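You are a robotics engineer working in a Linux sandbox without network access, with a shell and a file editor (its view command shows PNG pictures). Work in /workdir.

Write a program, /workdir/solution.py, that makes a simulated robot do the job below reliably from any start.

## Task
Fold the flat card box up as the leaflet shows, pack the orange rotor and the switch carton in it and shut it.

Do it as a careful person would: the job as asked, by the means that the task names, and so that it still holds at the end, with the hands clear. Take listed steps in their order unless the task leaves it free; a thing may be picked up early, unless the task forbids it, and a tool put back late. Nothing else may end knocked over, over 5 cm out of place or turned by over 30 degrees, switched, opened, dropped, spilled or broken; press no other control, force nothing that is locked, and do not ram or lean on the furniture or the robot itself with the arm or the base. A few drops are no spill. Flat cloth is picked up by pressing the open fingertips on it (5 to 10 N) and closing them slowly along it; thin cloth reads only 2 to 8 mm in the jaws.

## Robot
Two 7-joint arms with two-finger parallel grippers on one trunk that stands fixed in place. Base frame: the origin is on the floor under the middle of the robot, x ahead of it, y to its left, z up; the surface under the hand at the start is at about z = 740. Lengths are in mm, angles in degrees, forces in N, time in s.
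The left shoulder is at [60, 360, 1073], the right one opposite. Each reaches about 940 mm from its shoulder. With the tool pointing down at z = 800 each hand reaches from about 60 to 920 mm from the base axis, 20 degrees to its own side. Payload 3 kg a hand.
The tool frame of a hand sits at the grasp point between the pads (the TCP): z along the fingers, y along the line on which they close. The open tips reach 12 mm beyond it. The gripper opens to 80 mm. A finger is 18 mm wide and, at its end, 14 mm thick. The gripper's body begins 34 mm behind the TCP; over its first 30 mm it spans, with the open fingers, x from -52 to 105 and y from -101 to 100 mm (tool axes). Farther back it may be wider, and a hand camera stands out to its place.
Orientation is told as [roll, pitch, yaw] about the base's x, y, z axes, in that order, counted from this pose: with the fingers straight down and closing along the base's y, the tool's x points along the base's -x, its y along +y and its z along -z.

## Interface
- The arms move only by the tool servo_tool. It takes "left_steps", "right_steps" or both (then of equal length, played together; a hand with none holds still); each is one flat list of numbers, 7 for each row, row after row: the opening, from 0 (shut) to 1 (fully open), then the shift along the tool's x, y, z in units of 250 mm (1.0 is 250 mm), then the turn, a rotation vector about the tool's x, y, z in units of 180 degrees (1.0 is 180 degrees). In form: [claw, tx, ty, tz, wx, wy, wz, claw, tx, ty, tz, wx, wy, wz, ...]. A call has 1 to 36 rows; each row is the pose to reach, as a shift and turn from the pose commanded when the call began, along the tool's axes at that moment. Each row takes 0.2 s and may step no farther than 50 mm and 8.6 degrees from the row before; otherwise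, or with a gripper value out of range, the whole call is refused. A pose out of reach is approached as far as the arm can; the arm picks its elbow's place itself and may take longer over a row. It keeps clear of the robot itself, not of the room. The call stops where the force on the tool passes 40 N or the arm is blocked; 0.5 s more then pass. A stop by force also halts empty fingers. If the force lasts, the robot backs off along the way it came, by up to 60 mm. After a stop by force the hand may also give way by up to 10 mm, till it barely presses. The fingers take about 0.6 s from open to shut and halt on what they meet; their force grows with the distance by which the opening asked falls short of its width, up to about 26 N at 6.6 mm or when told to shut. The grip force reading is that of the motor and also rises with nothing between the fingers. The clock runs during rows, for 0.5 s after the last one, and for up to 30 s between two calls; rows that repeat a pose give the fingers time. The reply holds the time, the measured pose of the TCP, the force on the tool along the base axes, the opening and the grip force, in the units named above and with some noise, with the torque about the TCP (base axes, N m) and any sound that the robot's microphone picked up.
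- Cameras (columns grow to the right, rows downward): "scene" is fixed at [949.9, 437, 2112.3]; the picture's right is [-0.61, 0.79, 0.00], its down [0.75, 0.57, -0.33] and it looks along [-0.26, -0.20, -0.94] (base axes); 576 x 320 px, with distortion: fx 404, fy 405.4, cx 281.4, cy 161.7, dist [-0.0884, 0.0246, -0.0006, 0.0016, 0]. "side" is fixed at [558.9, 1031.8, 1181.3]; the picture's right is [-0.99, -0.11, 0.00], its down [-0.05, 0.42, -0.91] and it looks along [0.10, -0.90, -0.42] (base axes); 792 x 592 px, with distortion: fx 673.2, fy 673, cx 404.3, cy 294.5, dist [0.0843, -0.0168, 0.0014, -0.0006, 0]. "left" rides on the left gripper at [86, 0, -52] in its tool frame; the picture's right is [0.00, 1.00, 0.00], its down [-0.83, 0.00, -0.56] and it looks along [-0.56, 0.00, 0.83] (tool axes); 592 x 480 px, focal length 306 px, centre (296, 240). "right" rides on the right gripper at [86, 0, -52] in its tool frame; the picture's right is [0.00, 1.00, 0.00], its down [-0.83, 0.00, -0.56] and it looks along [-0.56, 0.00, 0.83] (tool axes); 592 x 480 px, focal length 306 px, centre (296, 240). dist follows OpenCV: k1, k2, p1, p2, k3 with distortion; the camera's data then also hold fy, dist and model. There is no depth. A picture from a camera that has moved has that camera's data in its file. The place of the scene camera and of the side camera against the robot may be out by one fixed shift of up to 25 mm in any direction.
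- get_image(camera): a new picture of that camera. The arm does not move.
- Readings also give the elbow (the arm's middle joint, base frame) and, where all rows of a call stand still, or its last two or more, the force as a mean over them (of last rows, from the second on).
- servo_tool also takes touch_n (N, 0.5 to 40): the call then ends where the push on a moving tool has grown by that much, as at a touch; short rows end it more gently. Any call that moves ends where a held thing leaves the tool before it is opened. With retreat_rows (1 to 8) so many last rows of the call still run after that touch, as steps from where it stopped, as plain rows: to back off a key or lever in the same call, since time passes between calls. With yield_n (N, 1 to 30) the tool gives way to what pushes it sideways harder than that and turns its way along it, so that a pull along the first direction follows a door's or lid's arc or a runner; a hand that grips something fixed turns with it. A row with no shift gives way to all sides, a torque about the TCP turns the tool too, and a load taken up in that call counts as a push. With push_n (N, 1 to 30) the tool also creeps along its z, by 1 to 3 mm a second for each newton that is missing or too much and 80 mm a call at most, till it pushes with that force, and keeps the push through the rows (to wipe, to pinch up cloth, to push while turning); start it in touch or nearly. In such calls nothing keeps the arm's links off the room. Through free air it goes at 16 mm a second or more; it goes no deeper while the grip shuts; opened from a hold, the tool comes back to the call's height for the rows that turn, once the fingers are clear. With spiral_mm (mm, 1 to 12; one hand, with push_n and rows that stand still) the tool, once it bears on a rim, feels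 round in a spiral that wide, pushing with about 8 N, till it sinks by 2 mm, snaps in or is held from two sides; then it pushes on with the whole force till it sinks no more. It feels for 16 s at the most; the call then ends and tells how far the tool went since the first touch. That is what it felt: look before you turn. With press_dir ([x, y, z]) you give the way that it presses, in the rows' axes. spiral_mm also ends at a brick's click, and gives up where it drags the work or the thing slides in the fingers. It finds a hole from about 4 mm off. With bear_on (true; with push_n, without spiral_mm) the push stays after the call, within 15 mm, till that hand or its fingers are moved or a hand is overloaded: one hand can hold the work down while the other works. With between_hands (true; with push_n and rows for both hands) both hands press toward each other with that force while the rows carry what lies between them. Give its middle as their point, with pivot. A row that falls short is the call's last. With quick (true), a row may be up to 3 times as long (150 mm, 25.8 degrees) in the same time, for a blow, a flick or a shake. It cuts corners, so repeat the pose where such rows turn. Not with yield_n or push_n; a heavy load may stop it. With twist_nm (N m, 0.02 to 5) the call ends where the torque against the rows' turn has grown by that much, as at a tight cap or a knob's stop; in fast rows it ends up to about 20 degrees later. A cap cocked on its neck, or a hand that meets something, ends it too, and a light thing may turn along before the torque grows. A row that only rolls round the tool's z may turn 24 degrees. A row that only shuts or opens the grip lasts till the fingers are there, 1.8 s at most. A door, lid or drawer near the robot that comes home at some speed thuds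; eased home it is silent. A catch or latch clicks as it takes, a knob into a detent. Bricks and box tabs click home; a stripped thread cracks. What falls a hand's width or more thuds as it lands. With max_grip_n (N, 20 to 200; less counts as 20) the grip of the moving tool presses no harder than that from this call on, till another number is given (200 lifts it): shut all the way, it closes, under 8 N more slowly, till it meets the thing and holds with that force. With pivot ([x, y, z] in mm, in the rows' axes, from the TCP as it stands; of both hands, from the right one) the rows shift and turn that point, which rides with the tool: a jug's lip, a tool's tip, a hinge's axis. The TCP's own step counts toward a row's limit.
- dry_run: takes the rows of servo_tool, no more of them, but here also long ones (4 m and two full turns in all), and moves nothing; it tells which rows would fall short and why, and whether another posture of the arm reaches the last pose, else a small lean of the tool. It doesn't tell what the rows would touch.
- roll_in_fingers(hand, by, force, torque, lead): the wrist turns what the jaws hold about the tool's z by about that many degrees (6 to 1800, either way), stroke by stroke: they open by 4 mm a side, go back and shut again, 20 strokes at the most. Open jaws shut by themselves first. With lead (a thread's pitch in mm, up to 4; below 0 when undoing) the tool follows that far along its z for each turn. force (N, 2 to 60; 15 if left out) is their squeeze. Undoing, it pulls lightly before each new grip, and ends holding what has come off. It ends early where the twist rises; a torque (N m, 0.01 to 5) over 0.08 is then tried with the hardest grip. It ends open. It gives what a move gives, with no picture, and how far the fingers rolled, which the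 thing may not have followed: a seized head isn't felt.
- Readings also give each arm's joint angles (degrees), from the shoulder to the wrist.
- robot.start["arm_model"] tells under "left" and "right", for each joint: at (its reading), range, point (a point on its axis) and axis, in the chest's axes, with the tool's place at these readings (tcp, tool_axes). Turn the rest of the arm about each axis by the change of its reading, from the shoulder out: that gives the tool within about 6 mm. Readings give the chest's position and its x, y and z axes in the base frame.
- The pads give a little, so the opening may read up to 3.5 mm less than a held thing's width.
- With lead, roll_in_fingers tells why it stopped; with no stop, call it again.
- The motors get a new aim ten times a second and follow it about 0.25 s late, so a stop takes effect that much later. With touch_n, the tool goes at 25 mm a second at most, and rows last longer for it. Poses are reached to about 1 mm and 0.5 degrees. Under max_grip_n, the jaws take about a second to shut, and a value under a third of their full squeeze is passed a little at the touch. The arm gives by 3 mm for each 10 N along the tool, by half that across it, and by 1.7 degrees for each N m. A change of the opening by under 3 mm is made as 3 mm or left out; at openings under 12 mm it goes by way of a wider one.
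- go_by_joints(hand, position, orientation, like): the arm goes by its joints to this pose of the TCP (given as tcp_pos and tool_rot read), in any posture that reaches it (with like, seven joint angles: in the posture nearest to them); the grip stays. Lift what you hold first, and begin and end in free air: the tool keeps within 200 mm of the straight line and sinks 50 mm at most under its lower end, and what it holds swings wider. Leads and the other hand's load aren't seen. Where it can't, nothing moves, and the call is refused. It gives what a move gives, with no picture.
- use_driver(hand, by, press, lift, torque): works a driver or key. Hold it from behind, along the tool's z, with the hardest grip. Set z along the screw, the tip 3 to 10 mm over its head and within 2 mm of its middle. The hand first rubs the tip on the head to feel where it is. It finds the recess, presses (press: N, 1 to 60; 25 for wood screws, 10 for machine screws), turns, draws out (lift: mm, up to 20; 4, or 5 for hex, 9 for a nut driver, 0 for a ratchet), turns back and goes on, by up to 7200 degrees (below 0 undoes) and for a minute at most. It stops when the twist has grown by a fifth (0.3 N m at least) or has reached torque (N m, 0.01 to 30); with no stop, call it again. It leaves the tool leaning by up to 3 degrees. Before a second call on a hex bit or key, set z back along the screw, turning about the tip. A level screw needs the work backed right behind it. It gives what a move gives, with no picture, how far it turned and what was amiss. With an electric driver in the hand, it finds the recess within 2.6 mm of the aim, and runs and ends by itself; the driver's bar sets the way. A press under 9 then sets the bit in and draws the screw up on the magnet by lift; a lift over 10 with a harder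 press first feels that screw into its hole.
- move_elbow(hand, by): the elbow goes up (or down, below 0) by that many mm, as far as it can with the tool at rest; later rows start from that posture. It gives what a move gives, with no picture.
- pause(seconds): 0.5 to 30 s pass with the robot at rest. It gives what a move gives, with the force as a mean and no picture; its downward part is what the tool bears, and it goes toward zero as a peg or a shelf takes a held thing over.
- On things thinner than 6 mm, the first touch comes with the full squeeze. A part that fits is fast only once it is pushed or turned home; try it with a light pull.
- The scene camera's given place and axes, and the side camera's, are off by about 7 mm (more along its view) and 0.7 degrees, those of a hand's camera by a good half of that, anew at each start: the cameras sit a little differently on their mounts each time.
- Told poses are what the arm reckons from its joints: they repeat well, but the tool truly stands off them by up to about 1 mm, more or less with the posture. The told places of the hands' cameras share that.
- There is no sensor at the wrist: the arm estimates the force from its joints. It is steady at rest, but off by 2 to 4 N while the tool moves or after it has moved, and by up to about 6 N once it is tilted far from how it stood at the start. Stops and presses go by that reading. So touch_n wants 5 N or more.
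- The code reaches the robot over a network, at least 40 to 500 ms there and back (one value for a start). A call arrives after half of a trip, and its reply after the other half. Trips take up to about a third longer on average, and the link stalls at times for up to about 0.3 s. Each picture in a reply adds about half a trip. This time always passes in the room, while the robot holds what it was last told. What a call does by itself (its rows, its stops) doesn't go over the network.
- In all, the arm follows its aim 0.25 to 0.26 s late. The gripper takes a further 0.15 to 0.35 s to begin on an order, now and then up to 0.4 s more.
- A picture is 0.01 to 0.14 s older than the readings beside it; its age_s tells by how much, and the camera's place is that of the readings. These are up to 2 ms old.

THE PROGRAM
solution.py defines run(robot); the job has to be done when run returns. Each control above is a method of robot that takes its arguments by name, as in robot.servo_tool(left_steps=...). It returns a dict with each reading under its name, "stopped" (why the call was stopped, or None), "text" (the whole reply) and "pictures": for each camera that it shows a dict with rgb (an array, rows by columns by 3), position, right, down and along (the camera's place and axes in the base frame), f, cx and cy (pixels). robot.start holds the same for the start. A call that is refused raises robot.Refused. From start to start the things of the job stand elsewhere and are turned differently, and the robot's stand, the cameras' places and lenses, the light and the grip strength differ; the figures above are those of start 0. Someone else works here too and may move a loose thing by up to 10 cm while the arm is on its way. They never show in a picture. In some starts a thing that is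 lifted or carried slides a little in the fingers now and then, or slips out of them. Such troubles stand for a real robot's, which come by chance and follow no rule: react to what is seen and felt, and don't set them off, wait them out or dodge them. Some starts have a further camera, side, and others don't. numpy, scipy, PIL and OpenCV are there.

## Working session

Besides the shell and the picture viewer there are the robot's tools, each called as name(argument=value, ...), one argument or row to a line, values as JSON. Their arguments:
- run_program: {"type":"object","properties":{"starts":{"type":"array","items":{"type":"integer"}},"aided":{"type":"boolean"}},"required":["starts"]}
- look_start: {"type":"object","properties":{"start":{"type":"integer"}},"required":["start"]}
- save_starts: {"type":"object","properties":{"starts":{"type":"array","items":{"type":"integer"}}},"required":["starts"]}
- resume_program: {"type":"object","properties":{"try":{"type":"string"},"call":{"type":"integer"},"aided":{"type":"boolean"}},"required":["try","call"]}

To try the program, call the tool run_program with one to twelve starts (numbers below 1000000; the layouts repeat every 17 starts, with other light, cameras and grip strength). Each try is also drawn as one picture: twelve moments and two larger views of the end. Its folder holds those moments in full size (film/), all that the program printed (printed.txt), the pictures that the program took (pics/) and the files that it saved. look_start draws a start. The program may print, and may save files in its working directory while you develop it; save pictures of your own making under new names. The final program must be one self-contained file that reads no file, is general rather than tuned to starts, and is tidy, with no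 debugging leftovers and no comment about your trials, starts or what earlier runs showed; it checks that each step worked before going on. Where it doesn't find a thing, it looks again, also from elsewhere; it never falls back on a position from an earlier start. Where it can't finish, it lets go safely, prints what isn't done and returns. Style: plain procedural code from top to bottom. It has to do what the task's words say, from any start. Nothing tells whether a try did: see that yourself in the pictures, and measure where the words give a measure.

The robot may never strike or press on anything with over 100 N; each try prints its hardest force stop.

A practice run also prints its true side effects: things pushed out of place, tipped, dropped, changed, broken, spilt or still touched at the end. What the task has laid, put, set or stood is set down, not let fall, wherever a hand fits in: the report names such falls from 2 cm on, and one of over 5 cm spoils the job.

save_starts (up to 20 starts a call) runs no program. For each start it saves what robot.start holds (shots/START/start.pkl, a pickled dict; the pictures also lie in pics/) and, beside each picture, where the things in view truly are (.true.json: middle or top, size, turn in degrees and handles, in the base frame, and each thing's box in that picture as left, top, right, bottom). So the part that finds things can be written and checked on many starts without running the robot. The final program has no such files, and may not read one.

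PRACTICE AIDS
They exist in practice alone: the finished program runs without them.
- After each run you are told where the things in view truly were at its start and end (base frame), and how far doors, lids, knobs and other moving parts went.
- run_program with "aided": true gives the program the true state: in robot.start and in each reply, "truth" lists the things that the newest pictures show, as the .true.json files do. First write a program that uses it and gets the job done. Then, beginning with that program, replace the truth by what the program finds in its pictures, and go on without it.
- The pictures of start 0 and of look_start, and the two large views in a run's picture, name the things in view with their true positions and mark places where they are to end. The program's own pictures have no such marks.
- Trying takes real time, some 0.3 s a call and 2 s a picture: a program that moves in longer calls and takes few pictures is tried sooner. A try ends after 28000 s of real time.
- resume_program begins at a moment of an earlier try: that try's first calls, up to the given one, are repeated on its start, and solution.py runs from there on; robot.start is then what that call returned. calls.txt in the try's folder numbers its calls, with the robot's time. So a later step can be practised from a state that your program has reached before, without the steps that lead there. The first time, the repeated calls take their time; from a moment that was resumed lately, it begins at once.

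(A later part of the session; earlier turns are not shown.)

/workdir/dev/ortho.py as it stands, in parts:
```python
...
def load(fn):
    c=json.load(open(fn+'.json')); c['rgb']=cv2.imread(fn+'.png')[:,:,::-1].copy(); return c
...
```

View /workdir/dev/m.png

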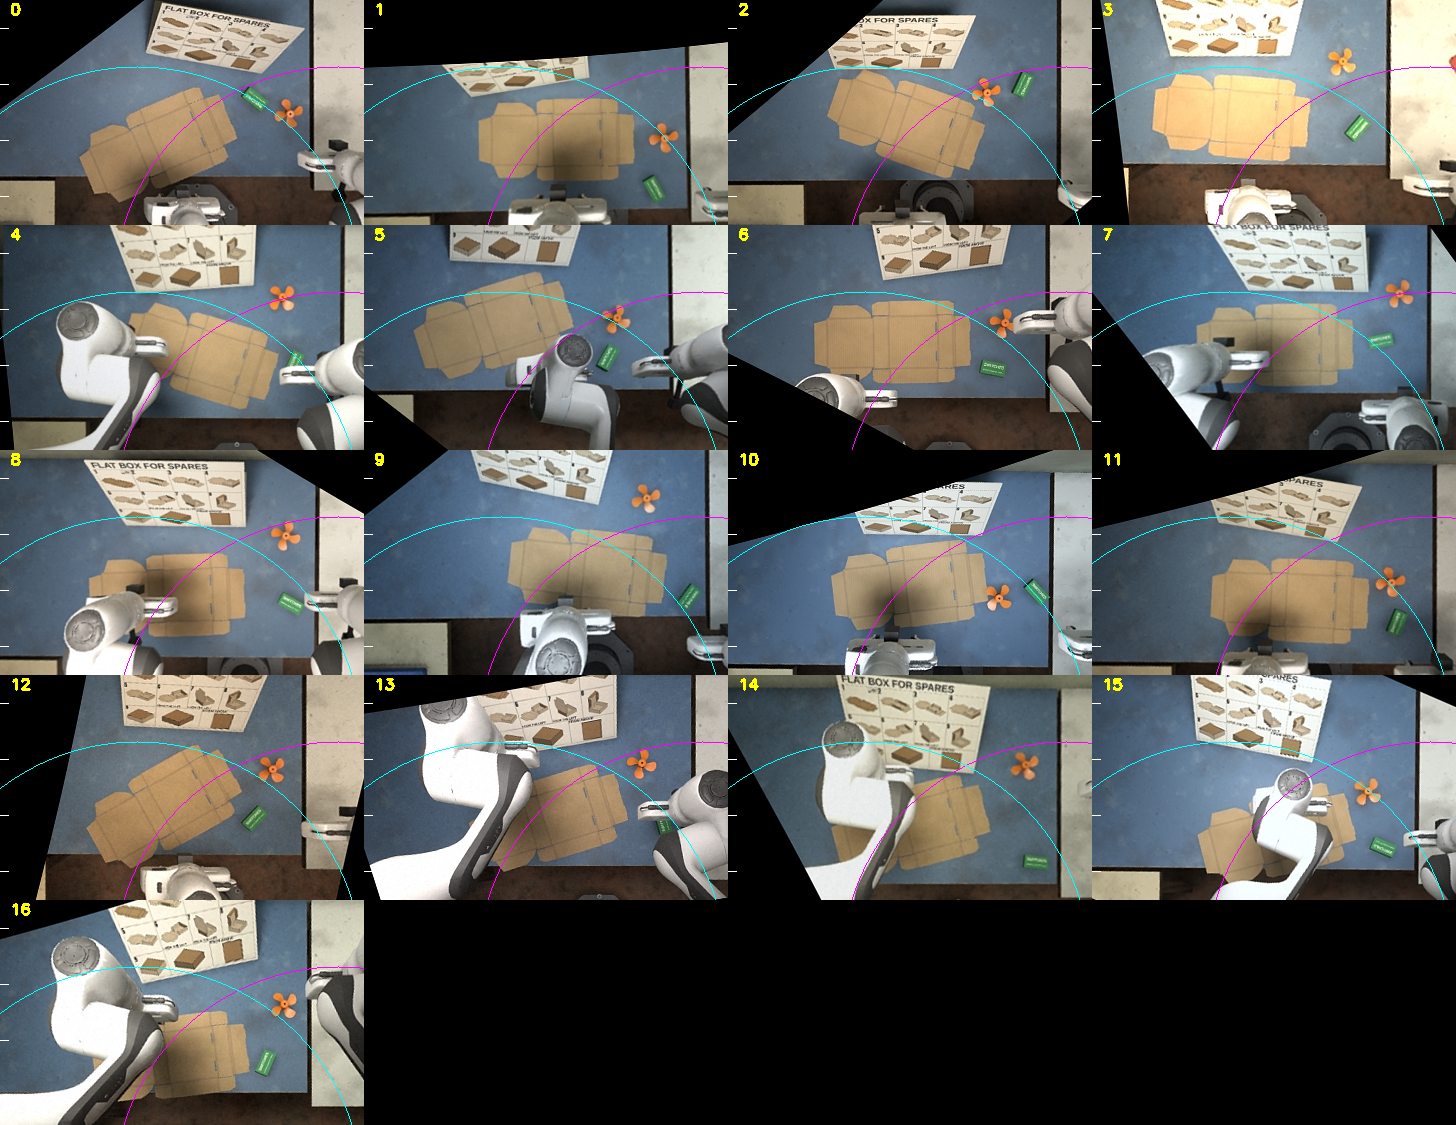

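```bash
cd /workdir; python3 - <<'E'
import json,pickle,numpy as np,glob
for s in range(17):
    T={}
    for f in glob.glob(f'shots/{s}/pics/*.true.json'):
        for t in json.load(open(f))['things']: T[t['name']]=t
    st=pickle.load(open(f'shots/{s}/start.pkl','rb'))
    g=lambda k: '%4.0f %4.0f %4.0f'%(*T[k]['centre'][:2],T[k]['yaw']) if k in T else '      -       '
    print('%2d'%s,'box',g('flat card box'),'z',T['flat card box']['centre'][2],'| rot',g('orange rotor'),'| cart',g('switch carton'),'| leaf',g('leaflet'),'| L',np.round(st['left_tcp_pos']).astype(int),'R',np.round(st['right_tcp_pos']).astype(int),'ch',round(st['chest position'][2]),'side' in st['pictures'])
E
```

```text
 0 box  639  216   23 z 741.0 | rot  727 -183    5 | cart  779  -59   52 | leaf       -        | L [ 534  258 1020] R [ 658 -164 1017] ch 1073 True
 1 box  599   76    0 z 741.0 | rot  602 -228  -91 | cart  424 -190 -151 | leaf       -        | L [ 531  116 1082] R [ 517 -302 1013] ch 1073 True
 2 box  634  163  -19 z 741.0 | rot  766  -55  -87 | cart  793 -183  155 | leaf       -        | L [ 507  264 1041] R [ 561 -220 1018] ch 1073 True
 3 box  665  265   -4 z 741.0 | rot  864  -49  -44 | cart  631 -104  140 | leaf       -        | L [ 471  298 1040] R [ 513 -165 1055] ch 1073 True
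 4 box  605   74  -17 z 741.0 | rot  829 -150   31 | cart  594 -194  -22 | leaf       -        | L [ 583  286 1008] R [ 508 -181 1076] ch 1073 True
 5 box  746  295   17 z 741.0 | rot  747  -68 -125 | cart  609  -36  -30 | leaf       -        | L [ 453  275 1038] R [ 481  -61 1024] ch 1073 True
 6 box  696  204    1 z 741.0 | rot  760 -114 -116 | cart  602  -73 -101 | leaf       -        | L [ 506  336 1066] R [ 669 -124 1059] ch 1073 True
 7 box  670  100    1 z 741.0 | rot  851 -262   47 | cart  685 -197  -79 | leaf       -        | L [ 656  174 1018] R [ 541 -254 1033] ch 1073 True
 8 box  570  187    2 z 741.0 | rot  781 -156  -28 | cart  544 -175 -119 | leaf       -        | L [592 251 979] R [ 616 -267 1016] ch 1073 True
 9 box  655  -17   -7 z 741.0 | rot  915 -151  -81 | cart  570 -297  144 | leaf       -        | L [ 607  113 1074] R [ 508 -296  975] ch 1073 True
10 box  644  115    8 z 741.0 | rot  599 -127  -50 | cart  620 -261 -137 | leaf       -        | L [ 568  208 1029] R [ 613 -261 1075] ch 1073 True
11 box  568   65   -2 z 741.0 | rot  636 -211  -89 | cart  497 -232  -21 | leaf       -        | L [493 186 978] R [ 475 -217 1002] ch 1073 True
12 box  652  215   29 z 741.0 | rot  752 -101   27 | cart  580  -40  -43 | leaf       -        | L [ 472  246 1056] R [ 580 -125 1057] ch 1073 True
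13 box  587  126   17 z 741.0 | rot  758 -135   65 | cart  556 -208   16 | leaf  914  175  -81 | L [ 647  261 1064] R [ 535 -174  993] ch 1073 True
14 box  569  142   15 z 741.0 | rot  770 -194  -74 | cart  427 -231  -97 | leaf  859  189  -95 | L [ 618  277 1033] R [ 598 -329 1034] ch 1073 True
15 box  539  113   15 z 741.0 | rot  677 -138  134 | cart  479 -195   67 | leaf       -        | L [ 538  155 1045] R [ 460 -258 1030] ch 1073 True
16 box  535  155    7 z 741.0 | rot  711 -176   26 | cart  505 -109  -24 | leaf       -        | L [ 555  225 1043] R [ 607 -272 1051] ch 1073 True
```

```bash
cd /workdir; for r in 015 018 019 025 026 036; do echo "== $r"; sed -n '/^def run/,$p' runs/${r}_start1/solution.py | cut -c1-200; done; cat runs/018_start1/log.txt | cut -c1-150 | tail -8; cat runs/019_start1/log.txt | cut -c1-140 | head -32
```

```text
== 015
def run(robot):
    init(robot)
    try:
        R = LV(0); off = (0, 0, 12)
        mv('left', pose([-30, 60, 80], R, off, 1))
        press('left', [-30, 60, 3], R, off, 18); st('d0', ['left'])
        for i in range(3):
            shift('left', [-15, 0, 0], step=5, hold=1); st('d', ['left'])
        for i in range(2):
            shift('left', [-25, 0, 0], step=5, hold=1, push_n=10); st('dp', ['left'])
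        shift('left', [0, 0, 70]); setbox(); log(S['Bp'])
        u, z = sq_engage()
        P = lambda a: sq_path(u, z, a)
        for aa in ([2,4,7,10],[14,18,22,26,30],[35,40,45],[50,55,60],[65,70,75],[80,85,90],[95,100,105],[110,115,120]):
            both([P(a) for a in aa], hold=1); st('a%d' % aa[-1])
        pic('side')
        for aa in ([110,100,95],[90,85,80,75]):
            both([P(a) for a in aa], hold=1); st('a%d' % aa[-1])
        for aa in ([85,95,105,115,120,125],[130],[135],[140]):
            both([P(a) for a in aa], hold=1); st('a%d' % aa[-1])
        for aa in ([130,120,110,100,90,80],):
            both([P(a) for a in aa], hold=1); st('a%d' % aa[-1])
        pic('side')
    except Halt as e: log('halt', e)
== 018
def run(robot):
    init(robot)
    try:
        lift_side('right'); setbox(); lift_side('left'); squeeze_sides(); setbox()
        go(left=pose([0, 165, 110], LV(20), g=1), right=pose([0, -130, 110], RV(0), g=1))
        hold('left', 0, 165); setbox()
        fold_ear('right', -1); setbox(); fold_ear('right', 1)
        pic('side')
    except Halt as e: log('halt', e)
== 019
def run(robot):
    init(robot)
    try:
        go(left=pose([0, 165, 110], LV(20), g=1), right=pose([0, -130, 110], RV(0), g=1))
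        hold('left', 0, 165); setbox()
        fold_ear('right', -1); setbox(); fold_ear('right', 1); rise('left', 110)
        go(right=pose([0, -165, 110], RV(20), g=1), left=pose([0, 130, 110], LV(0), g=1))
        hold('right', 0, -165); setbox()
        fold_ear('left', -1); setbox(); fold_ear('left', 1); rise('right', 110)
        pic('side'); st('end')
    except Halt as e: log('halt', e)
== 025
def run(robot):
    init(robot)
    try:
        front1(*front0()); front2(); rise('left', 130)
        pic('side'); st('end')
    except Halt as e: log('halt', e)
== 026
def run(robot):
    init(robot)
    try:
        front2(); rise('left', 130)
        pic('side'); st('end')
    except Halt as e: log('halt', e)
== 036
def run(robot):
    init(robot); h='right'; R=[h]
    try:
        mv(h, pose([0, -83, 20], R0, g=.2)); mv(h, pose([0, -83, 0], R0), step=2, hold=2); st('press', R); log(ang('wall top'))
        rise(h, 120); pic('scene'); setbox()
        mv('left', pose([100, 300, 130], LV(22), g=0))
        hold_lid(); wings(); pic('side'); flap(); pic('side')
    except Halt as e: log('halt', e); pic('side')
 b30 t=149 L -4 149 6.3 F 1.5 8.9 21.8 w80 R 122 -119 34.8 F 2.2 0.0 0.0 w80 | -1 -0 y4 Rs=93 RF=40
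 b70 t=151 L -4 148 6.3 F 1.6 8.5 21.8 w80 R 104 -97 34.2 F 2.3 -2.4 0.1 w80 | -1 -1 y4 Rs=92 RF=85
 b110 t=153 L -4 148 6.3 F 1.6 8.5 21.6 w80 R 105 -69 34.0 F 0.8 -0.2 0.7 w80 | -1 -1 y4 Rs=78 RF=130
 w50 t=157 L -4 148 6.3 F 1.4 8.6 21.7 w80 R 68 -53 34.8 F 1.6 -0.5 -0.8 w50 | -1 -1 y4 Rs=88 LF=90 RF=128
 w36 t=159 L -4 148 6.3 F 1.5 8.4 21.8 w80 R 74 -53 34.2 F 2.3 0.5 0.3 w35 | -1 -1 y4 Rs=89 LF=90 RF=141
 w26 t=160 L -4 148 6.3 F 1.5 8.4 21.6 w80 R 79 -53 34.7 F 1.0 -0.2 -0.5 w25 | -1 -1 y4 Rs=89 LF=90 RF=151
 w18 t=163 L -4 148 6.3 F 1.5 8.3 21.8 w80 R 83 -53 34.4 F 2.9 -0.0 -1.1 w15 | -1 -1 y4 Rs=90 LF=90 RF=163
 out t=167 L -4 148 6.3 F 1.5 8.3 21.6 w80 R 117 -113 34.2 F 1.2 1.0 0.4 w80 | -1 -1 y4 Rs=74 RF=26
hold t=118 L -1 156 6.1 F -3.6 1.7 23.5 w80 | -0 -0 y2 
 b40 t=124 R -28 -117 21.8 F 1.4 -0.8 0.4 w56 | 0 0 y2 Ls=90 LF=56
 b100 t=126 R -12 -74 21.4 F 1.8 -1.9 1.5 w56 | 0 0 y2 Ls=88 LF=124
 swap t=128 R -85 -149 22.0 F 2.0 0.1 -1.3 w56 | 0 0 y2 Ls=79 LF=64
 in t=132 R -89 -60 21.5 F 0.4 0.3 -0.6 w56 | 0 0 y2 Ls=75 LF=134
 pinch t=136 R -82 -52 21.9 F -0.1 -0.3 0.9 w23 | 1 -0 y2 Ls=88 LF=154
 out t=141 R -82 -122 21.7 F 1.0 0.7 -0.5 w46 | 1 -0 y2 Ls=77 LF=85
 b40 t=149 R 27 -117 21.3 F 1.4 -0.2 0.0 w56 | -0 -0 y2 Rs=90 LF=85 RF=57
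 b100 t=151 R 11 -74 21.3 F 1.6 -2.5 0.3 w56 | -0 -0 y2 Rs=85 LF=85 RF=124
 swap t=154 R 84 -147 20.8 F 2.1 -0.5 -0.1 w56 | -0 -0 y2 Rs=78 LF=85 RF=64
 in t=158 R 87 -59 20.9 F 0.3 -1.1 -0.9 w56 | -0 -0 y2 Rs=74 LF=85 RF=133
 pinch t=161 R 82 -51 21.2 F 2.9 -0.5 -0.4 w21 | -0 -0 y2 Rs=91 LF=85 RF=156
 out t=165 R 81 -122 20.9 F 0.0 0.0 -1.1 w46 | -0 -0 y2 Rs=76 LF=85 RF=84
hold t=179 R -1 -156 6.0 F -3.3 -1.7 23.3 w80 | -0 1 y2 Ls=77 Rs=76 LF=85 RF=84
 b40 t=186 L -26 117 21.5 F -1.2 0.7 1.4 w56 | 0 0 y2 Ls=90 Rs=76 LF=85 RF=84 LB=58
 b100 t=189 L -11 74 21.6 F -0.8 4.0 2.0 w56 | 0 0 y2 Ls=86 Rs=76 LF=85 RF=84 LB=123
 swap t=192 L -84 148 20.7 F 0.9 2.5 -1.0 w56 | 0 0 y2 Ls=79 Rs=76 LF=85 RF=84 LB=66
 in t=196 L -87 60 20.5 F 1.2 2.6 1.9 w56 | 0 0 y2 Ls=76 Rs=76 LF=85 RF=84 LB=134
 pinch t=199 L -82 52 20.9 F 0.2 2.8 1.0 w23 | 0 0 y2 Ls=89 Rs=76 LF=85 RF=84 LB=153
 out t=203 L -81 122 20.6 F 0.6 1.5 0.2 w46 | 0 0 y2 Ls=78 Rs=76 LF=85 RF=84 LB=84
 b40 t=211 L 26 118 20.5 F 1.3 1.7 2.2 w56 | 0 0 y2 Ls=78 Rs=90 LF=85 RF=84 LB=84 RB=57
 b100 t=213 L 11 74 20.7 F -0.7 3.5 0.8 w56 | 0 0 y2 Ls=77 Rs=86 LF=85 RF=84 LB=84 RB=123
 swap t=216 L 85 148 20.8 F 0.6 1.4 0.3 w56 | 0 0 y2 Ls=77 Rs=78 LF=85 RF=84 LB=84 RB=63
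 in t=219 L 87 60 20.8 F -1.5 2.5 0.4 w56 | 0 0 y2 Ls=77 Rs=75 LF=85 RF=84 LB=84 RB=132
 pinch t=224 L 82 52 20.8 F 1.5 1.7 0.4 w23 | 0 0 y2 Ls=77 Rs=90 LF=85 RF=84 LB=84 RB=153
 out t=228 L 82 122 20.7 F -0.1 1.5 0.8 w46 | 0 0 y2 Ls=77 Rs=76 LF=85 RF=84 LB=84 RB=84
end t=231 L 82 122 77.2 F 1.8 2.6 0.6 w46 R -1 -157 99.0 F 1.0 -0.2 -0.5 w80 | -1 0 y2 Ls=77 Rs=76 LF=85 RF=84 LB=84 RB=84
```

```bash
cd /workdir; ls; ls dev; cat dev/lib.py; cat dev/steps.py
```

```text
dev
pics
runs
shots
solution.py
start0
L
arm.py
kin.py
lay.py
lib.py
m.png
m0.png
m1.png
mk
mont.py
ortho.py
sides
steps.py
steps_055.py
summ.py
import numpy as np, cv2, json, pickle, time
from scipy.spatial.transform import Rotation as Rot
R0 = np.diag([-1.0, 1.0, -1.0])
S = {}
np.set_printoptions(precision=1, suppress=True, linewidth=200)
def rx(a): return Rot.from_euler('x', a, degrees=True).as_matrix()
def ry(a): return Rot.from_euler('y', a, degrees=True).as_matrix()
def rz(a): return Rot.from_euler('z', a, degrees=True).as_matrix()
def rpy2R(r): return Rot.from_euler('xyz', r, degrees=True).as_matrix() @ R0
def R2rpy(R): return Rot.from_matrix(R @ R0.T).as_euler('xyz', degrees=True)
def meas(h):
    r = S['last']; return np.array(r[h + '_tcp_pos'], float), rpy2R(r[h + '_tool_rot'])
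def sync(h):
    S[h]['p'], S[h]['R'] = meas(h)
def init(robot):
    S['robot'] = robot; S['last'] = robot.start; S['T'] = {}
    for h in ('left', 'right'):
        S[h] = dict(g=min(1, max(0, robot.start[h + '_gripper_width'] / 80))); sync(h)
        if S[h]['g'] < 0.01: S[h]['g'] = 0
    note(robot.start); setbox()
def note(r):
    if 'left_tcp_pos' in r: S['last'] = r
    for t in r.get('truth') or []: S['T'][t['name'].replace('flat card box ', '')] = t
    S['seen'] = [t['name'].replace('flat card box ', '') for t in r.get('truth') or []]
    return r
def setbox():
    T = S['T']; b = T['flat card box']; yaw = b['yaw']; c = np.array(b['centre'], float)
    ref = {'left side': (-91.5, 0), 'right side': (91.5, 0), 'front wall': (0, -86.5), 'back wall': (0, 86.5)}
    A = [(0, 0)] + [v for k, v in ref.items() if k in S['seen']]; Q = [c[:2]] + [T[k]['pivot'][:2] for k in ref if k in S['seen']]
    if len(A) >= 4:
        A = np.array(A, float); Q = np.array(Q, float); a = A - A.mean(0); q = Q - Q.mean(0)
        y = np.degrees(np.arctan2((a[:, 0] * q[:, 1] - a[:, 1] * q[:, 0]).sum(), (a * q).sum())); yaw = (y + yaw) / 2
        c = Q.mean(0) - rz(yaw)[:2, :2] @ A.mean(0)
    S['Bp'] = np.array([c[0], c[1], 740.0]); S['BR'] = rz(yaw)
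def B(p): return S['Bp'] + S['BR'] @ np.array(p, float)
def toB(p): return S['BR'].T @ (np.array(p, float) - S['Bp'])
def pose(pt, R, off=(0, 0, 12), g=None):
    """tool pose that puts the tool point off at box point pt, R in box axes"""
    Rw = S['BR'] @ R
    return (B(pt) - Rw @ np.array(off, float), Rw, g)
class Halt(Exception): pass
def go(left=None, right=None, step=40, rstep=8, hold=0, soft=False, **kw):
    W = {h: (w if isinstance(w, list) else [w]) for h, w in (('left', left), ('right', right)) if w is not None}
    n = max(len(w) for w in W.values())
    cur = {h: (S[h]['p'], S[h]['R'], S[h]['g']) for h in W}; seq = {h: [] for h in W}
    for i in range(n):
        seg = {}; m = 1
        for h, w in W.items():
            p0, Ra, g0 = cur[h]; p, R, g = w[min(i, len(w) - 1)]
            p = p0 if p is None else np.array(p, float); R = Ra if R is None else R; g = g0 if g is None else g
            rv = Rot.from_matrix(Ra.T @ R).as_rotvec(); seg[h] = (p0, Ra, p - p0, rv, g); cur[h] = (p, R, g)
            m = max(m, int(np.ceil(np.linalg.norm(p - p0) / step - 1e-6)), int(np.ceil(np.degrees(np.linalg.norm(rv)) / rstep - 1e-6)))
        for h, (p0, Ra, d, rv, g) in seg.items():
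            seq[h] += [(p0 + d * k / m, Ra @ Rot.from_rotvec(rv * k / m).as_matrix(), g) for k in range(1, m + 1)]
    for h in W: seq[h] += [seq[h][-1]] * hold
    N = len(seq[h])
    for a in range(0, N, 36):
        args = {}
        for h in W:
            c = S[h]; rows = []
            for p, R, g in seq[h][a:a + 36]:
                rows += [g] + list(c['R'].T @ (p - c['p']) / 250) + list(Rot.from_matrix(c['R'].T @ R).as_rotvec() / np.pi)
            args[h + '_steps'] = [float(x) for x in rows]
        r = note(S['robot'].servo_tool(**args, **kw)); clear()
        for h in W:
            S[h]['p'], S[h]['R'], S[h]['g'] = seq[h][a:a + 36][-1]
            if r['stopped'] or 'push_n' in kw or h + ' hand out of reach' in r['text']: sync(h)
        extra = [l for l in r['text'].split('\n') if not l.startswith(('left_', 'right_', 'chest', 'clock', 'left joints', 'right joints', 'stops so far'))]
        if extra: log('   >>', ' | '.join(extra).replace('the force on the tool changed by as much as was asked; the commanded pose now lies on the row'+chr(39)+'s line, as far along as the tool got','touch').replace(' hand out of reach, approached as far as the arm can','').replace('(the readings are from after the stop); the commanded pose is now the measured one','')[:160])
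        if r['stopped']:
            for h in ('left', 'right'): sync(h)
        if r['stopped'] or 'out of reach' in r['text']:
            if 'held thing left' in r['text']: break
            if not soft and 'touch_n' not in kw: st('HALT'); raise Halt(r['stopped'] or 'reach')
            break
    return r
def pic(c): return note(S['robot'].get_image(camera=c))
SHORT = {'left side': 'Ls', 'right side': 'Rs', 'left front ear': 'LF', 'right front ear': 'RF', 'left back ear': 'LB', 'right back ear': 'RB', 'front wall': 'fw', 'wall top': 'wt', 'inner wall': 'iw', 'back wall': 'bw', 'lid': 'lid', 'lid flap': 'flap', 'left lid wing': 'Lw', 'right lid wing': 'Rw'}
def st(tag, hands=('left', 'right')):
    r = S['last']; s = '%s t=%.0f ' % (tag, r['clock'])
    for h in hands:
        p, R = meas(h); s += '%s %.0f %.0f %.1f F %.1f %.1f %.1f%s ' % (h[0].upper(), *toB(p + R[:, 2] * 12), *F(h), ' w%.0f' % r[h + '_gripper_width'] if r[h + '_gripper_width'] > 1 else '')
    T = S['T']; b = T['flat card box']
    s += '| %.0f %.0f y%.0f%s ' % (*toB(b['centre'])[:2], b['yaw'], ' t%.0f' % b['tilt'] if b['tilt'] else '') + ' '.join('%s=%.0f' % (v, T[k]['now']) for k, v in SHORT.items() if k in S['seen'] and abs(T[k]['now'] - S.setdefault('shown', {}).get(k, 0)) > 0.9 and not S['shown'].update({k: T[k]['now']}))
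    log(s)

def log(*a):
    with open('log.txt','a') as f: print(*a,file=f)
def F(h): return S['BR'].T @ np.array(S['last'][h + '_wrist_force'])
def ang(k): return S['T'][k]['now']

def dry(left=None, right=None):
    args = {}
    for h, w in (('left', left), ('right', right)):
        if w is None: continue
        c = S[h]; rows = []
        for p, R, g in w:
            rows += [c['g'] if g is None else g] + list(c['R'].T @ (p - c['p']) / 250) + list(Rot.from_matrix(c['R'].T @ R).as_rotvec() / np.pi)
        args[h + '_steps'] = [float(x) for x in rows]
    return S['robot'].dry_run(**args)
U, V, Z = np.eye(3)
def LV(t): return rx(-t) @ rz(-90) @ R0
def RV(t): return rx(t) @ rz(90) @ R0
def cs(a): return np.cos(np.radians(a)), np.sin(np.radians(a))
def tare(h): S[h]['f0'] = np.array(S['last'][h + '_wrist_force'], float)
def Ft(h): return S['BR'].T @ (np.array(S['last'][h + '_wrist_force']) - S[h]['f0'])
def at(h, off):
    p, R = meas(h); return toB(p + R @ np.array(off, float))
def shift(h, d, g=None, **kw): return go(**{h: (S[h]['p'] + S['BR'] @ np.array(d, float), None, g)}, **kw)
def mv(h, w, **kw): return go(**{h: w}, **kw)
def press(h, pt, R, off, n, g=None):
    pt = np.array(pt, float)
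    mv(h, pose(pt + 6 * Z, R, off, g), step=20, hold=2); tare(h)
    mv(h, pose(pt - n / 6 * Z - n / 14 * U, R, off), step=3, hold=1)
    for i in range(4):
        f = Ft(h)
        if abs(f[2] - n) < 3: break
        shift(h, [0, 0, np.clip((f[2] - n) / 3.4, -3, 3)], step=2, hold=1)


H2 = ('left', 'right')
OTHER = {'left': 'right', 'right': 'left'}
SG = {'left': 1, 'right': -1}
def VC(h, t): return LV(t) if h == 'left' else RV(t)
def toward(R, d, y): return y * np.sign(R[:, 1] @ d)
def both(ps, **kw): return go(**{h: [p[h] for p in ps] for h in H2}, **kw)
def hold(h, u, v, n=26, z=60):
    R = VC(h, 20)
    mv(h, pose([u, v, z], R, (9, 0, 12), 1))
    press(h, [u, v, 3], R, (9, 0, 12), n); st('hold', [h])
def rise(h, z=100):
    p = S[h]['p'].copy(); p[2] = 740 + z; mv(h, (p, None, None))
def side_pose(h, u, z, v=20, g=None):
    R = VC(h, 20); s = SG[h]
    return pose([s * u, s * v, z], R, (9, toward(R, -s * U, 12), 12), g)
def lift_side(h):
    s = SG[h]; o = OTHER[h]
    go(**{o: pose([-s * 10, -s * 45, 90], VC(o, 20), (9, 0, 12), 1), h: side_pose(h, 149, 90, g=0)})
    hold(o, -s * 10, -s * 45); setbox()
    mv(h, side_pose(h, 148, 6), step=20, hold=2); tare(h)
    u, z = 148, 1
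    mv(h, side_pose(h, u, z), step=3, hold=1)
    for i in range(12):
        f = Ft(h)
        if s * f[0] > 9 and i > 2: break
        z = max(-1.5, z + np.clip((f[2] - 2.5) / 4, -0.7, 2)); u -= 3
        mv(h, side_pose(h, u, z), step=1.5, hold=1)
    st('eng u%.0f z%.1f' % (u, z)); pre = 145 - u
    def P(a):
        c, sn = cs(a)
        return side_pose(h, 91.5 + 53.5 * c + 1.5 * sn - pre * np.interp(a, [0, 30, 70], [1, 1, 0.6]), z + 53.5 * sn - np.interp(a, [30, 70], [0, 3]))
    mv(h, [P(a) for a in (2, 4, 7, 10, 14, 18, 22, 26, 30, 35, 40, 45, 50, 55, 60, 65)], hold=1); st('a65')
    shift(h, [s * 35, 0, 3], step=6); st('rel', [h])
    rise(o); rise(h)
def squeeze_sides(top=136):
    setbox()
    def Q(a, r=43):
        c, s = cs(a)
        if a <= 90: u, z = 91.5 + 53.5 * c + 1.5 * s, 1.5 + 53.5 * s - 1.5 * c - (53.5 - r)
        else: u, z = 91.5 + r * c + 1.5 * s, 1.5 + r * s - 1.5 * c
        return {h: side_pose(h, u - np.interp(a, [30, 60], [0, 2]), z, g=0) for h in H2}
    go(**{h: side_pose(h, 152, 90, g=0) for h in H2})
    go(**{h: side_pose(h, 152, 17) for h in H2}, step=25)
    go(**{h: side_pose(h, 140, 17) for h in H2}, step=4); st('q0')
    for aa in (range(35, 61, 5), range(65, 91, 5), range(95, 121, 5), range(124, top + 1, 4)):
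        both([Q(a) for a in aa], hold=1); st('q%d' % aa[-1])
    note(S['robot'].pause(seconds=3))
    both([Q(a) for a in range(top - 6, 89, -8)])
    go(**{h: side_pose(h, 125, 46) for h in H2}, step=8); st('qrel')
    go(**{h: side_pose(h, 125, 110) for h in H2})
def fold_ear(h, s, again=False, wp=23):
    e = SG[h]; R = VC(h, 0); z = 21; w = 56
    def at_(du, dv, w, z=z):
        """middle of the jaws du inside the side's plane, dv beyond the ear's crease"""
        return pose([s * (91.5 - du), e * (83 + dv), z], R, g=w / 80)
    if again: mv(h, at_(42 - w / 2 - 7, 30, w, 90)); mv(h, at_(42 - w / 2 - 7, 30, w), step=25)
    else: mv(h, at_(4, 46, w, 90)); mv(h, at_(4, 46, w), step=25)
    def Bp(b, rho=46):
        c, sn = cs(b); return at_(rho * sn + w / 2 + 7, rho * c, w)
    for bb in (range(-20, 41, 10), range(50, 101, 10)) * (not again):
        mv(h, [Bp(b) for b in bb], hold=1); st(' b%d' % bb[-1], [h])
    if not again: mv(h, [at_(42 + w / 2 + 7, 66, w), at_(42 - w / 2 - 7, 66, w)], step=20); st(' swap', [h])
    mv(h, [at_(42 - w / 2 - 7, 30, w), at_(40 - w / 2, 10, w), at_(38 - w / 2, -10, w), at_(32 - w / 2, -22, w)], step=8, hold=1); st(' in', [h])
    mv(h, at_(12, -28, 40), hold=2)
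    mv(h, at_(wp / 2 - 1.5, -30, wp), hold=4); st(' pinch', [h])
    mv(h, at_(10, -28, 46), hold=3)
    mv(h, [at_(10, -10, 46), at_(10, 30, 46)], step=10); st(' out', [h])
    rise(h, 90)

def creep(h, P, n, d0, want, zmin=-1.5, step=3):
    """P(d, z): pose with the finger d outside the edge; n: outward direction"""
    mv(h, P(d0, 6), step=20, hold=2); tare(h)
    d, z = d0, 1
    mv(h, P(d, z), step=3, hold=1)
    for i in range(12):
        f = Ft(h)
        if f @ n > want and d < -2: break
        z = max(zmin, z + np.clip((f[2] - 2.5) / 4, -0.7, 2)); d -= step
        mv(h, P(d, z), step=1.5, hold=1)
    st('eng d%.0f z%.1f' % (d, z)); return d, z
def A(v, z, t=0, w=0): return pose([0, v, z], rx(t) @ R0, (0, w / 2 + (14 if w else 12), 12), w / 80)
def Bf(v, z, t, w): return pose([0, v, z], rx(t) @ R0, (0, -w / 2, 12), w / 80)
def chain(t1, t2, t3, r):
    a = np.cumsum([t1, t2, t3]); c, s = cs(a)
    return -86.5 - c @ [53.1, 6.9, r] - 1.5 * s[2], 1.5 + s @ [53.1, 6.9, r] - 1.5 * c[2]
def hold_ears(n=22):
    h = 'left'; R = LV(15); P = lambda z, w: pose([0, 87, z], R, g=w / 80)
    mv(h, P(100, 80)); mv(h, P(68, 80), step=20, hold=2); tare(h)
    z = 55
    mv(h, P(z, 80), step=2, hold=1); st('ears', [h])
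    for w in (74, 68, 62, 56, 52):
        z += np.clip((Ft(h)[2] - 14) / 3.4, -3, 2)
        mv(h, P(z, w), step=1.5, hold=3); st(' draw', [h])
    for i in range(5):
        f = Ft(h)
        if abs(f[2] - n) < 3: break
        shift(h, [-0.5 if i == 0 else 0, 0, np.clip((f[2] - n) / 3.4, -4, 3)], step=1.5, hold=1); st(' press', [h])
def front0():
    h = 'right'
    go(left=pose([0, 87, 110], LV(15), g=1), right=A(-202, 100))
    hold_ears(); setbox()
    return creep(h, lambda d, z: A(-198 - d, z, -2), -V, 4, 6, step=2)
def front1(d, z):
    h = 'right'; R = ['right']
    def lift(t, pre, dz, lean):
        v, zz = chain(t, .5 * t, .5 * t, 51.5)
        return A(v + pre, zz + dz, lean)
    mv(h, [lift(t, -d, z, -2 if t < 17 else 0) for t in (1, 2, 4, 6, 8, 10, 12, 14, 16, 19, 22, 25, 28, 31, 34)], hold=1); st('t34', R)
    mv(h, [lift(t, -d * (t - 10) / 24, z, 0) for t in (30, 26, 22, 18, 14, 10)] + [A(-208, 22, 0)], hold=1); st('back', R)
    mv(h, [A(-208, 5, 0), A(-198, 6, 0), A(-194, 10, 0)], step=5, hold=1); st('re', R)
    for tt in ([10, 13, 16, 20, 24], [28, 32, 36, 40, 43, 46]):
        mv(h, [lift(t, 3, -12, min(8, t / 3)) for t in tt], hold=1); st('t%d' % tt[-1], R)
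    if ang('front wall') < 25: raise Halt('lost')
def front2():
    h = 'right'; R = ['right']; W = 42
    o = np.array([-85.5, 54.6])
    def C(psi, r): return o + r * np.array(cs(psi)) + 1.5 * np.array(cs(psi + 90))
    mv(h, [A(-115, 92, 8, w) for w in (0, 7, 14, 21, 28, 35, W) for k in range(2)], step=8, hold=2); st('opened', R)
    mv(h, [A(-100, 96, 10, W), A(*C(80, 43), 12, W)], step=8, hold=1); st('r80', R)
    mv(h, [A(*C(65, 43), 16, W), A(*C(45, 43), 22, W)], step=5, hold=1); st('psi45', R)
    mv(h, A(*C(25, 45), 26, W), step=5, hold=1); st('psi25', R)
    for v, zz, t, w in ((-90, 46, 20, W), (-89, 43, 14, W), (-88.5, 37, 8, W), (-88, 30, 4, 38), (-88, 24, 0, 30), (-88, 20, 0, 22), (-88, 18, 0, 14), (-88, 20, 0, 0)):
        if w == 0: mv(h, pose([0, -83, 18], R0, g=0), hold=5)
        else: mv(h, Bf(v, zz, t, w), step=3, hold=2)
        st('B z%d w%d' % (zz, w), R)
    pic('side')
    mv(h, pose([0, -83, 18], R0, g=.4), hold=5); st('open', R); rise(h, 110); st('up', R)

def hold_lid(v=178, n=26):
    R = RV(12)
    mv('right', pose([0, v, 120], R, (9, 0, 12), 50 / 80)); mv('right', pose([0, v, 60], R, (9, 0, 12)), step=20)
    press('right', [0, v, 3], R, (9, 0, 12), n); st('hold', ['right'])
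def fold_over(h, R, off, c, n, L, top, name, rest=0):
    c = np.array(c, float)
    P = lambda a, z: pose(c + a * n + z * Z, R, off, 0)
    mv(h, P(L + 4, 90))
    if rest < 6:
        d, z = creep(h, lambda d, z: P(L + d, z), n, 4, 8)
        Q = lambda a, p: P(L * cs(a)[0] + 1.5 * cs(a)[1] + p, z + L * cs(a)[1])
        mv(h, [Q(a, d) for a in (2, 4, 7, 10, 14, 18, 22, 26, 30)], hold=1); st('a30', [h])
        mv(h, [Q(24, d / 2), Q(18, 0), Q(12, 6)], hold=1); st('back', [h]); rest = 9
    z0 = max(1.0, L * cs(rest)[1] - 7)
    mv(h, [P(L + 5, z0 + 4), P(L + 4, z0)], step=20)
    def Q(a):
        co, s = cs(a); r = np.interp(a, [60, 100], [L - 7, L - 9]); p = np.interp(a, [0, 30, 70, 90], [4, 4, 2, 0])
        if a <= 90: return P(L * co + 1.5 * s - p, max(1, L * s - (L - r)))
        return P(r * co + 1.5 * s, 1.5 + r * s - 1.5 * co)
    mv(h, Q(rest), step=3, hold=1); st('re', [h])
    if rest < 42: mv(h, [Q(a) for a in np.linspace(rest + 3, 45, int((45 - rest) / 5) + 1)], hold=1); st('a45', [h])
    if ang(name) < 20: raise Halt('slip')
    mv(h, [Q(a) for a in range(max(50, rest), min(top, 90) + 1, 5)], hold=1); st('a90', [h])
    if top > 90:
        mv(h, [Q(a) for a in np.linspace(97, top, 10)], hold=3); st('top', [h])
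        mv(h, [Q(a) for a in np.linspace(top - 10, 80, 6)])
    shift(h, 30 * n, step=8); rise(h, 100); st('rel', [h])
def wings(top=172, rest=0):
    for s, name in ((1, 'right lid wing'), (-1, 'left lid wing')):
        R = LV(18)
        fold_over('left', R, (9, toward(R, -s * U, 12), 12), [s * 87, 270, 0], s * U, 45, top, name, rest)
def flap(top=176):
    mv('left', pose([0, 370, 100], LV(0))); 
    fold_over('left', R0, (0, -12, 12), [0, 302.4, 0], V, 45, 70, 'lid flap')
    mv('left', pose([0, 360, 100], LV(10))); 
    fold_over('left', LV(10), (-9, 0, 12), [0, 302.4, 0], V, 45, top, 'lid flap', rest=34)
def grip_front():
    h = 'right'; rise(h, 120)
    mv(h, pose([0, -60, 120], RV(0), g=.4)); mv(h, pose([0, -83, 100], R0)); mv(h, pose([0, -83, 25], R0), step=20)
    mv(h, pose([0, -83, 25], R0, g=0), hold=4); st('grip', [h])
def lidpt(bw, lid, s, out=1.5):
    return np.array([0, 86.5, 1.5]) + np.array([0, *(53 * np.array(cs(bw)) + s * np.array(cs(bw + lid)) + out * np.array(cs(bw + lid - 90)))])
def pinch_lift(f=98, top=40):
    h = 'left'
    def G(bw, fl, r, g): return pose(lidpt(bw, 0, 162.9, 0) + r * np.array([0, *cs(bw + fl)]), rx(bw + fl - 90) @ R0, (0, 0, 12), g)
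    mv(h, G(0, f, 90, .4)); mv(h, G(0, f, 24, .4), step=15); mv(h, G(0, f, 24, 0), hold=4); st('pinch', [h])
    mv(h, [G(b, f - b / 5, 24, 0) for b in np.linspace(4, top, 10)], hold=1); st('lift', [h])
    mv(h, [G(b, f, 24, 0) for b in np.linspace(top - 5, 18, 4)], hold=1)
    mv(h, G(18, f, 24, .4), hold=3); mv(h, G(18, f, 80, .4), step=15); st('free', [h])
def K(p, lean, back=0): return pose(np.array(p) - back * np.array([0, cs(lean)[1], cs(lean)[0]]), LV(lean), (-9, 0, 12), 0)
def tray(t, z=25, g=0):
    o = np.array([0, -88, 0.0]); return pose(o + rx(t) @ (np.array([0, -83, z]) - o), rx(t) @ R0, g=g)
def G(bw, lid, f, r, g, side=0):
    a = bw + lid + f
    return pose(lidpt(bw, lid, 162.9, 0) + r * d2(a) + side * d2(a - 90), rx(a - 90) @ R0, (0, 0, 12), g)
def raise_lid():
    h = 'left'; L = [h]
    mv(h, G(0, 0, 70, 110, .45, 4)); mv(h, G(0, 0, 70, 24, .45, 4), step=15); mv(h, G(0, 0, 70, 24, 0), hold=4); st('pinch', L)
    P = lambda b: G(b, min(b / 2, 4), np.interp(b, [0, 40], [70, 45]), 24, 0)
    for bb in (range(3, 31, 3), range(35, 61, 5), range(65, 91, 5)):
        mv(h, [P(b) for b in bb], hold=1); st('lift')
    mv(h, [G(b, 0, 50, 24, 0) for b in range(80, 34, -9)], hold=1); st('down', L)
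    mv(h, G(35, 0, 50, 24, .45), hold=3); mv(h, G(35, 0, 50, 80, .45), step=15); pic('side'); st('free', L)

def press_front(n=15):
    h = 'right'; R = RV(45); rise(h, 110)
    mv(h, pose([0, -100, 110], RV(0), g=0)); mv(h, pose([0, -84, 100], R, (9, 0, 12)))
    press(h, [0, -84, 56], R, (9, 0, 12), n); st('anchor', [h])
def d2(a): return np.array([0, *cs(a)])
def CL(b, l, s, t, w=0): return pose(lidpt(b, l, s), rx(-t) @ R0, (0, -w / 2 - (14 if w else 12), 12), w / 80)
def clamp(gam, gap=0):
    t = 188 - gam; s = (80 * cs(t)[0] - 1.5 - gap + 1.5 * cs(gam)[1]) / -cs(gam)[0]
    return pose(lidpt(90, gam - 90, s), rx(-t) @ R0, (0, -40, 12), 1)
def on_flap(gam, f, r, lean=35, out=0):
    p = lidpt(90, gam - 90, 162.9, 0) + r * d2(gam + f) + (1.5 + out + 9 * abs(cs(gam + f - 180 - lean)[1])) * d2(gam + f - 90)
    return pose(p, RV(lean), g=0)
def shut():
    h = 'left'; L = [h]
    mv(h, pose([0, 370, 200], rx(-30) @ R0, g=0)); mv(h, [CL(20, 0, 215, 48), CL(20, 0, 154, 48)], step=15); st('under', L)
    for ww in (((26,0,153,48),(34,1,152,48),(42,2,151,48),(50,5,148,48),(65,10,140,48)), ((80,15,125,48),(88,20,105,48),(90,28,90,48)), [(90,28,90,48,w) for w in (10,20,30,40,50,60,70,80)], ((90,38,86,48,80),(90,44,86,45,80))):
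        mv(h, [CL(*w) for w in ww], step=8, hold=1); pic('side'); st('up %d %d' % ww[-1][:2], L)
        if abs(ang('back wall') - ww[-1][0]) > 25: raise Halt('lost lid')
    shift('right', [0, 0, 12], step=2, hold=3); sync('right'); shift('right', [0, -70, 10], step=15)
    mv(h, [clamp(g, 2) for g in (140, 145, 150, 155)], step=4, hold=1); pic('side'); st('clamp')
def tuck():
    h = 'left'; L = [h]
    mv('right', [pose([0, -150, 150], RV(35), g=0), on_flap(155, 50, 33, 35, 15)], step=20)
    for ff in ((55, 65), (75, 85), (95, 105)):
        mv('right', [on_flap(155, f, 33) for f in ff], step=3, hold=1); pic('side'); st('f%d' % ff[-1])
    for g, f, r in ((159, 106, 33), (163, 105, 31), (166, 103, 25)):
        go(left=clamp(g), right=on_flap(g, f, r), step=2, hold=1); pic('side'); st('g%d' % g)
        if F(h)[2] > 12: raise Halt('f')
    shift('right', [0, -15, 4], step=3); shift('right', [0, -80, 20]); st('out')
    for g in (170, 175, 180, 182):
        mv(h, clamp(g), step=2, hold=1); pic('side'); st('g%d' % g, L)
    shift(h, [0, 8, 15], step=2, hold=4); pic('side'); st('rel', L)
    shift(h, [0, 60, 80]); note(S['robot'].pause(seconds=10)); pic('side'); st('end', L)
```

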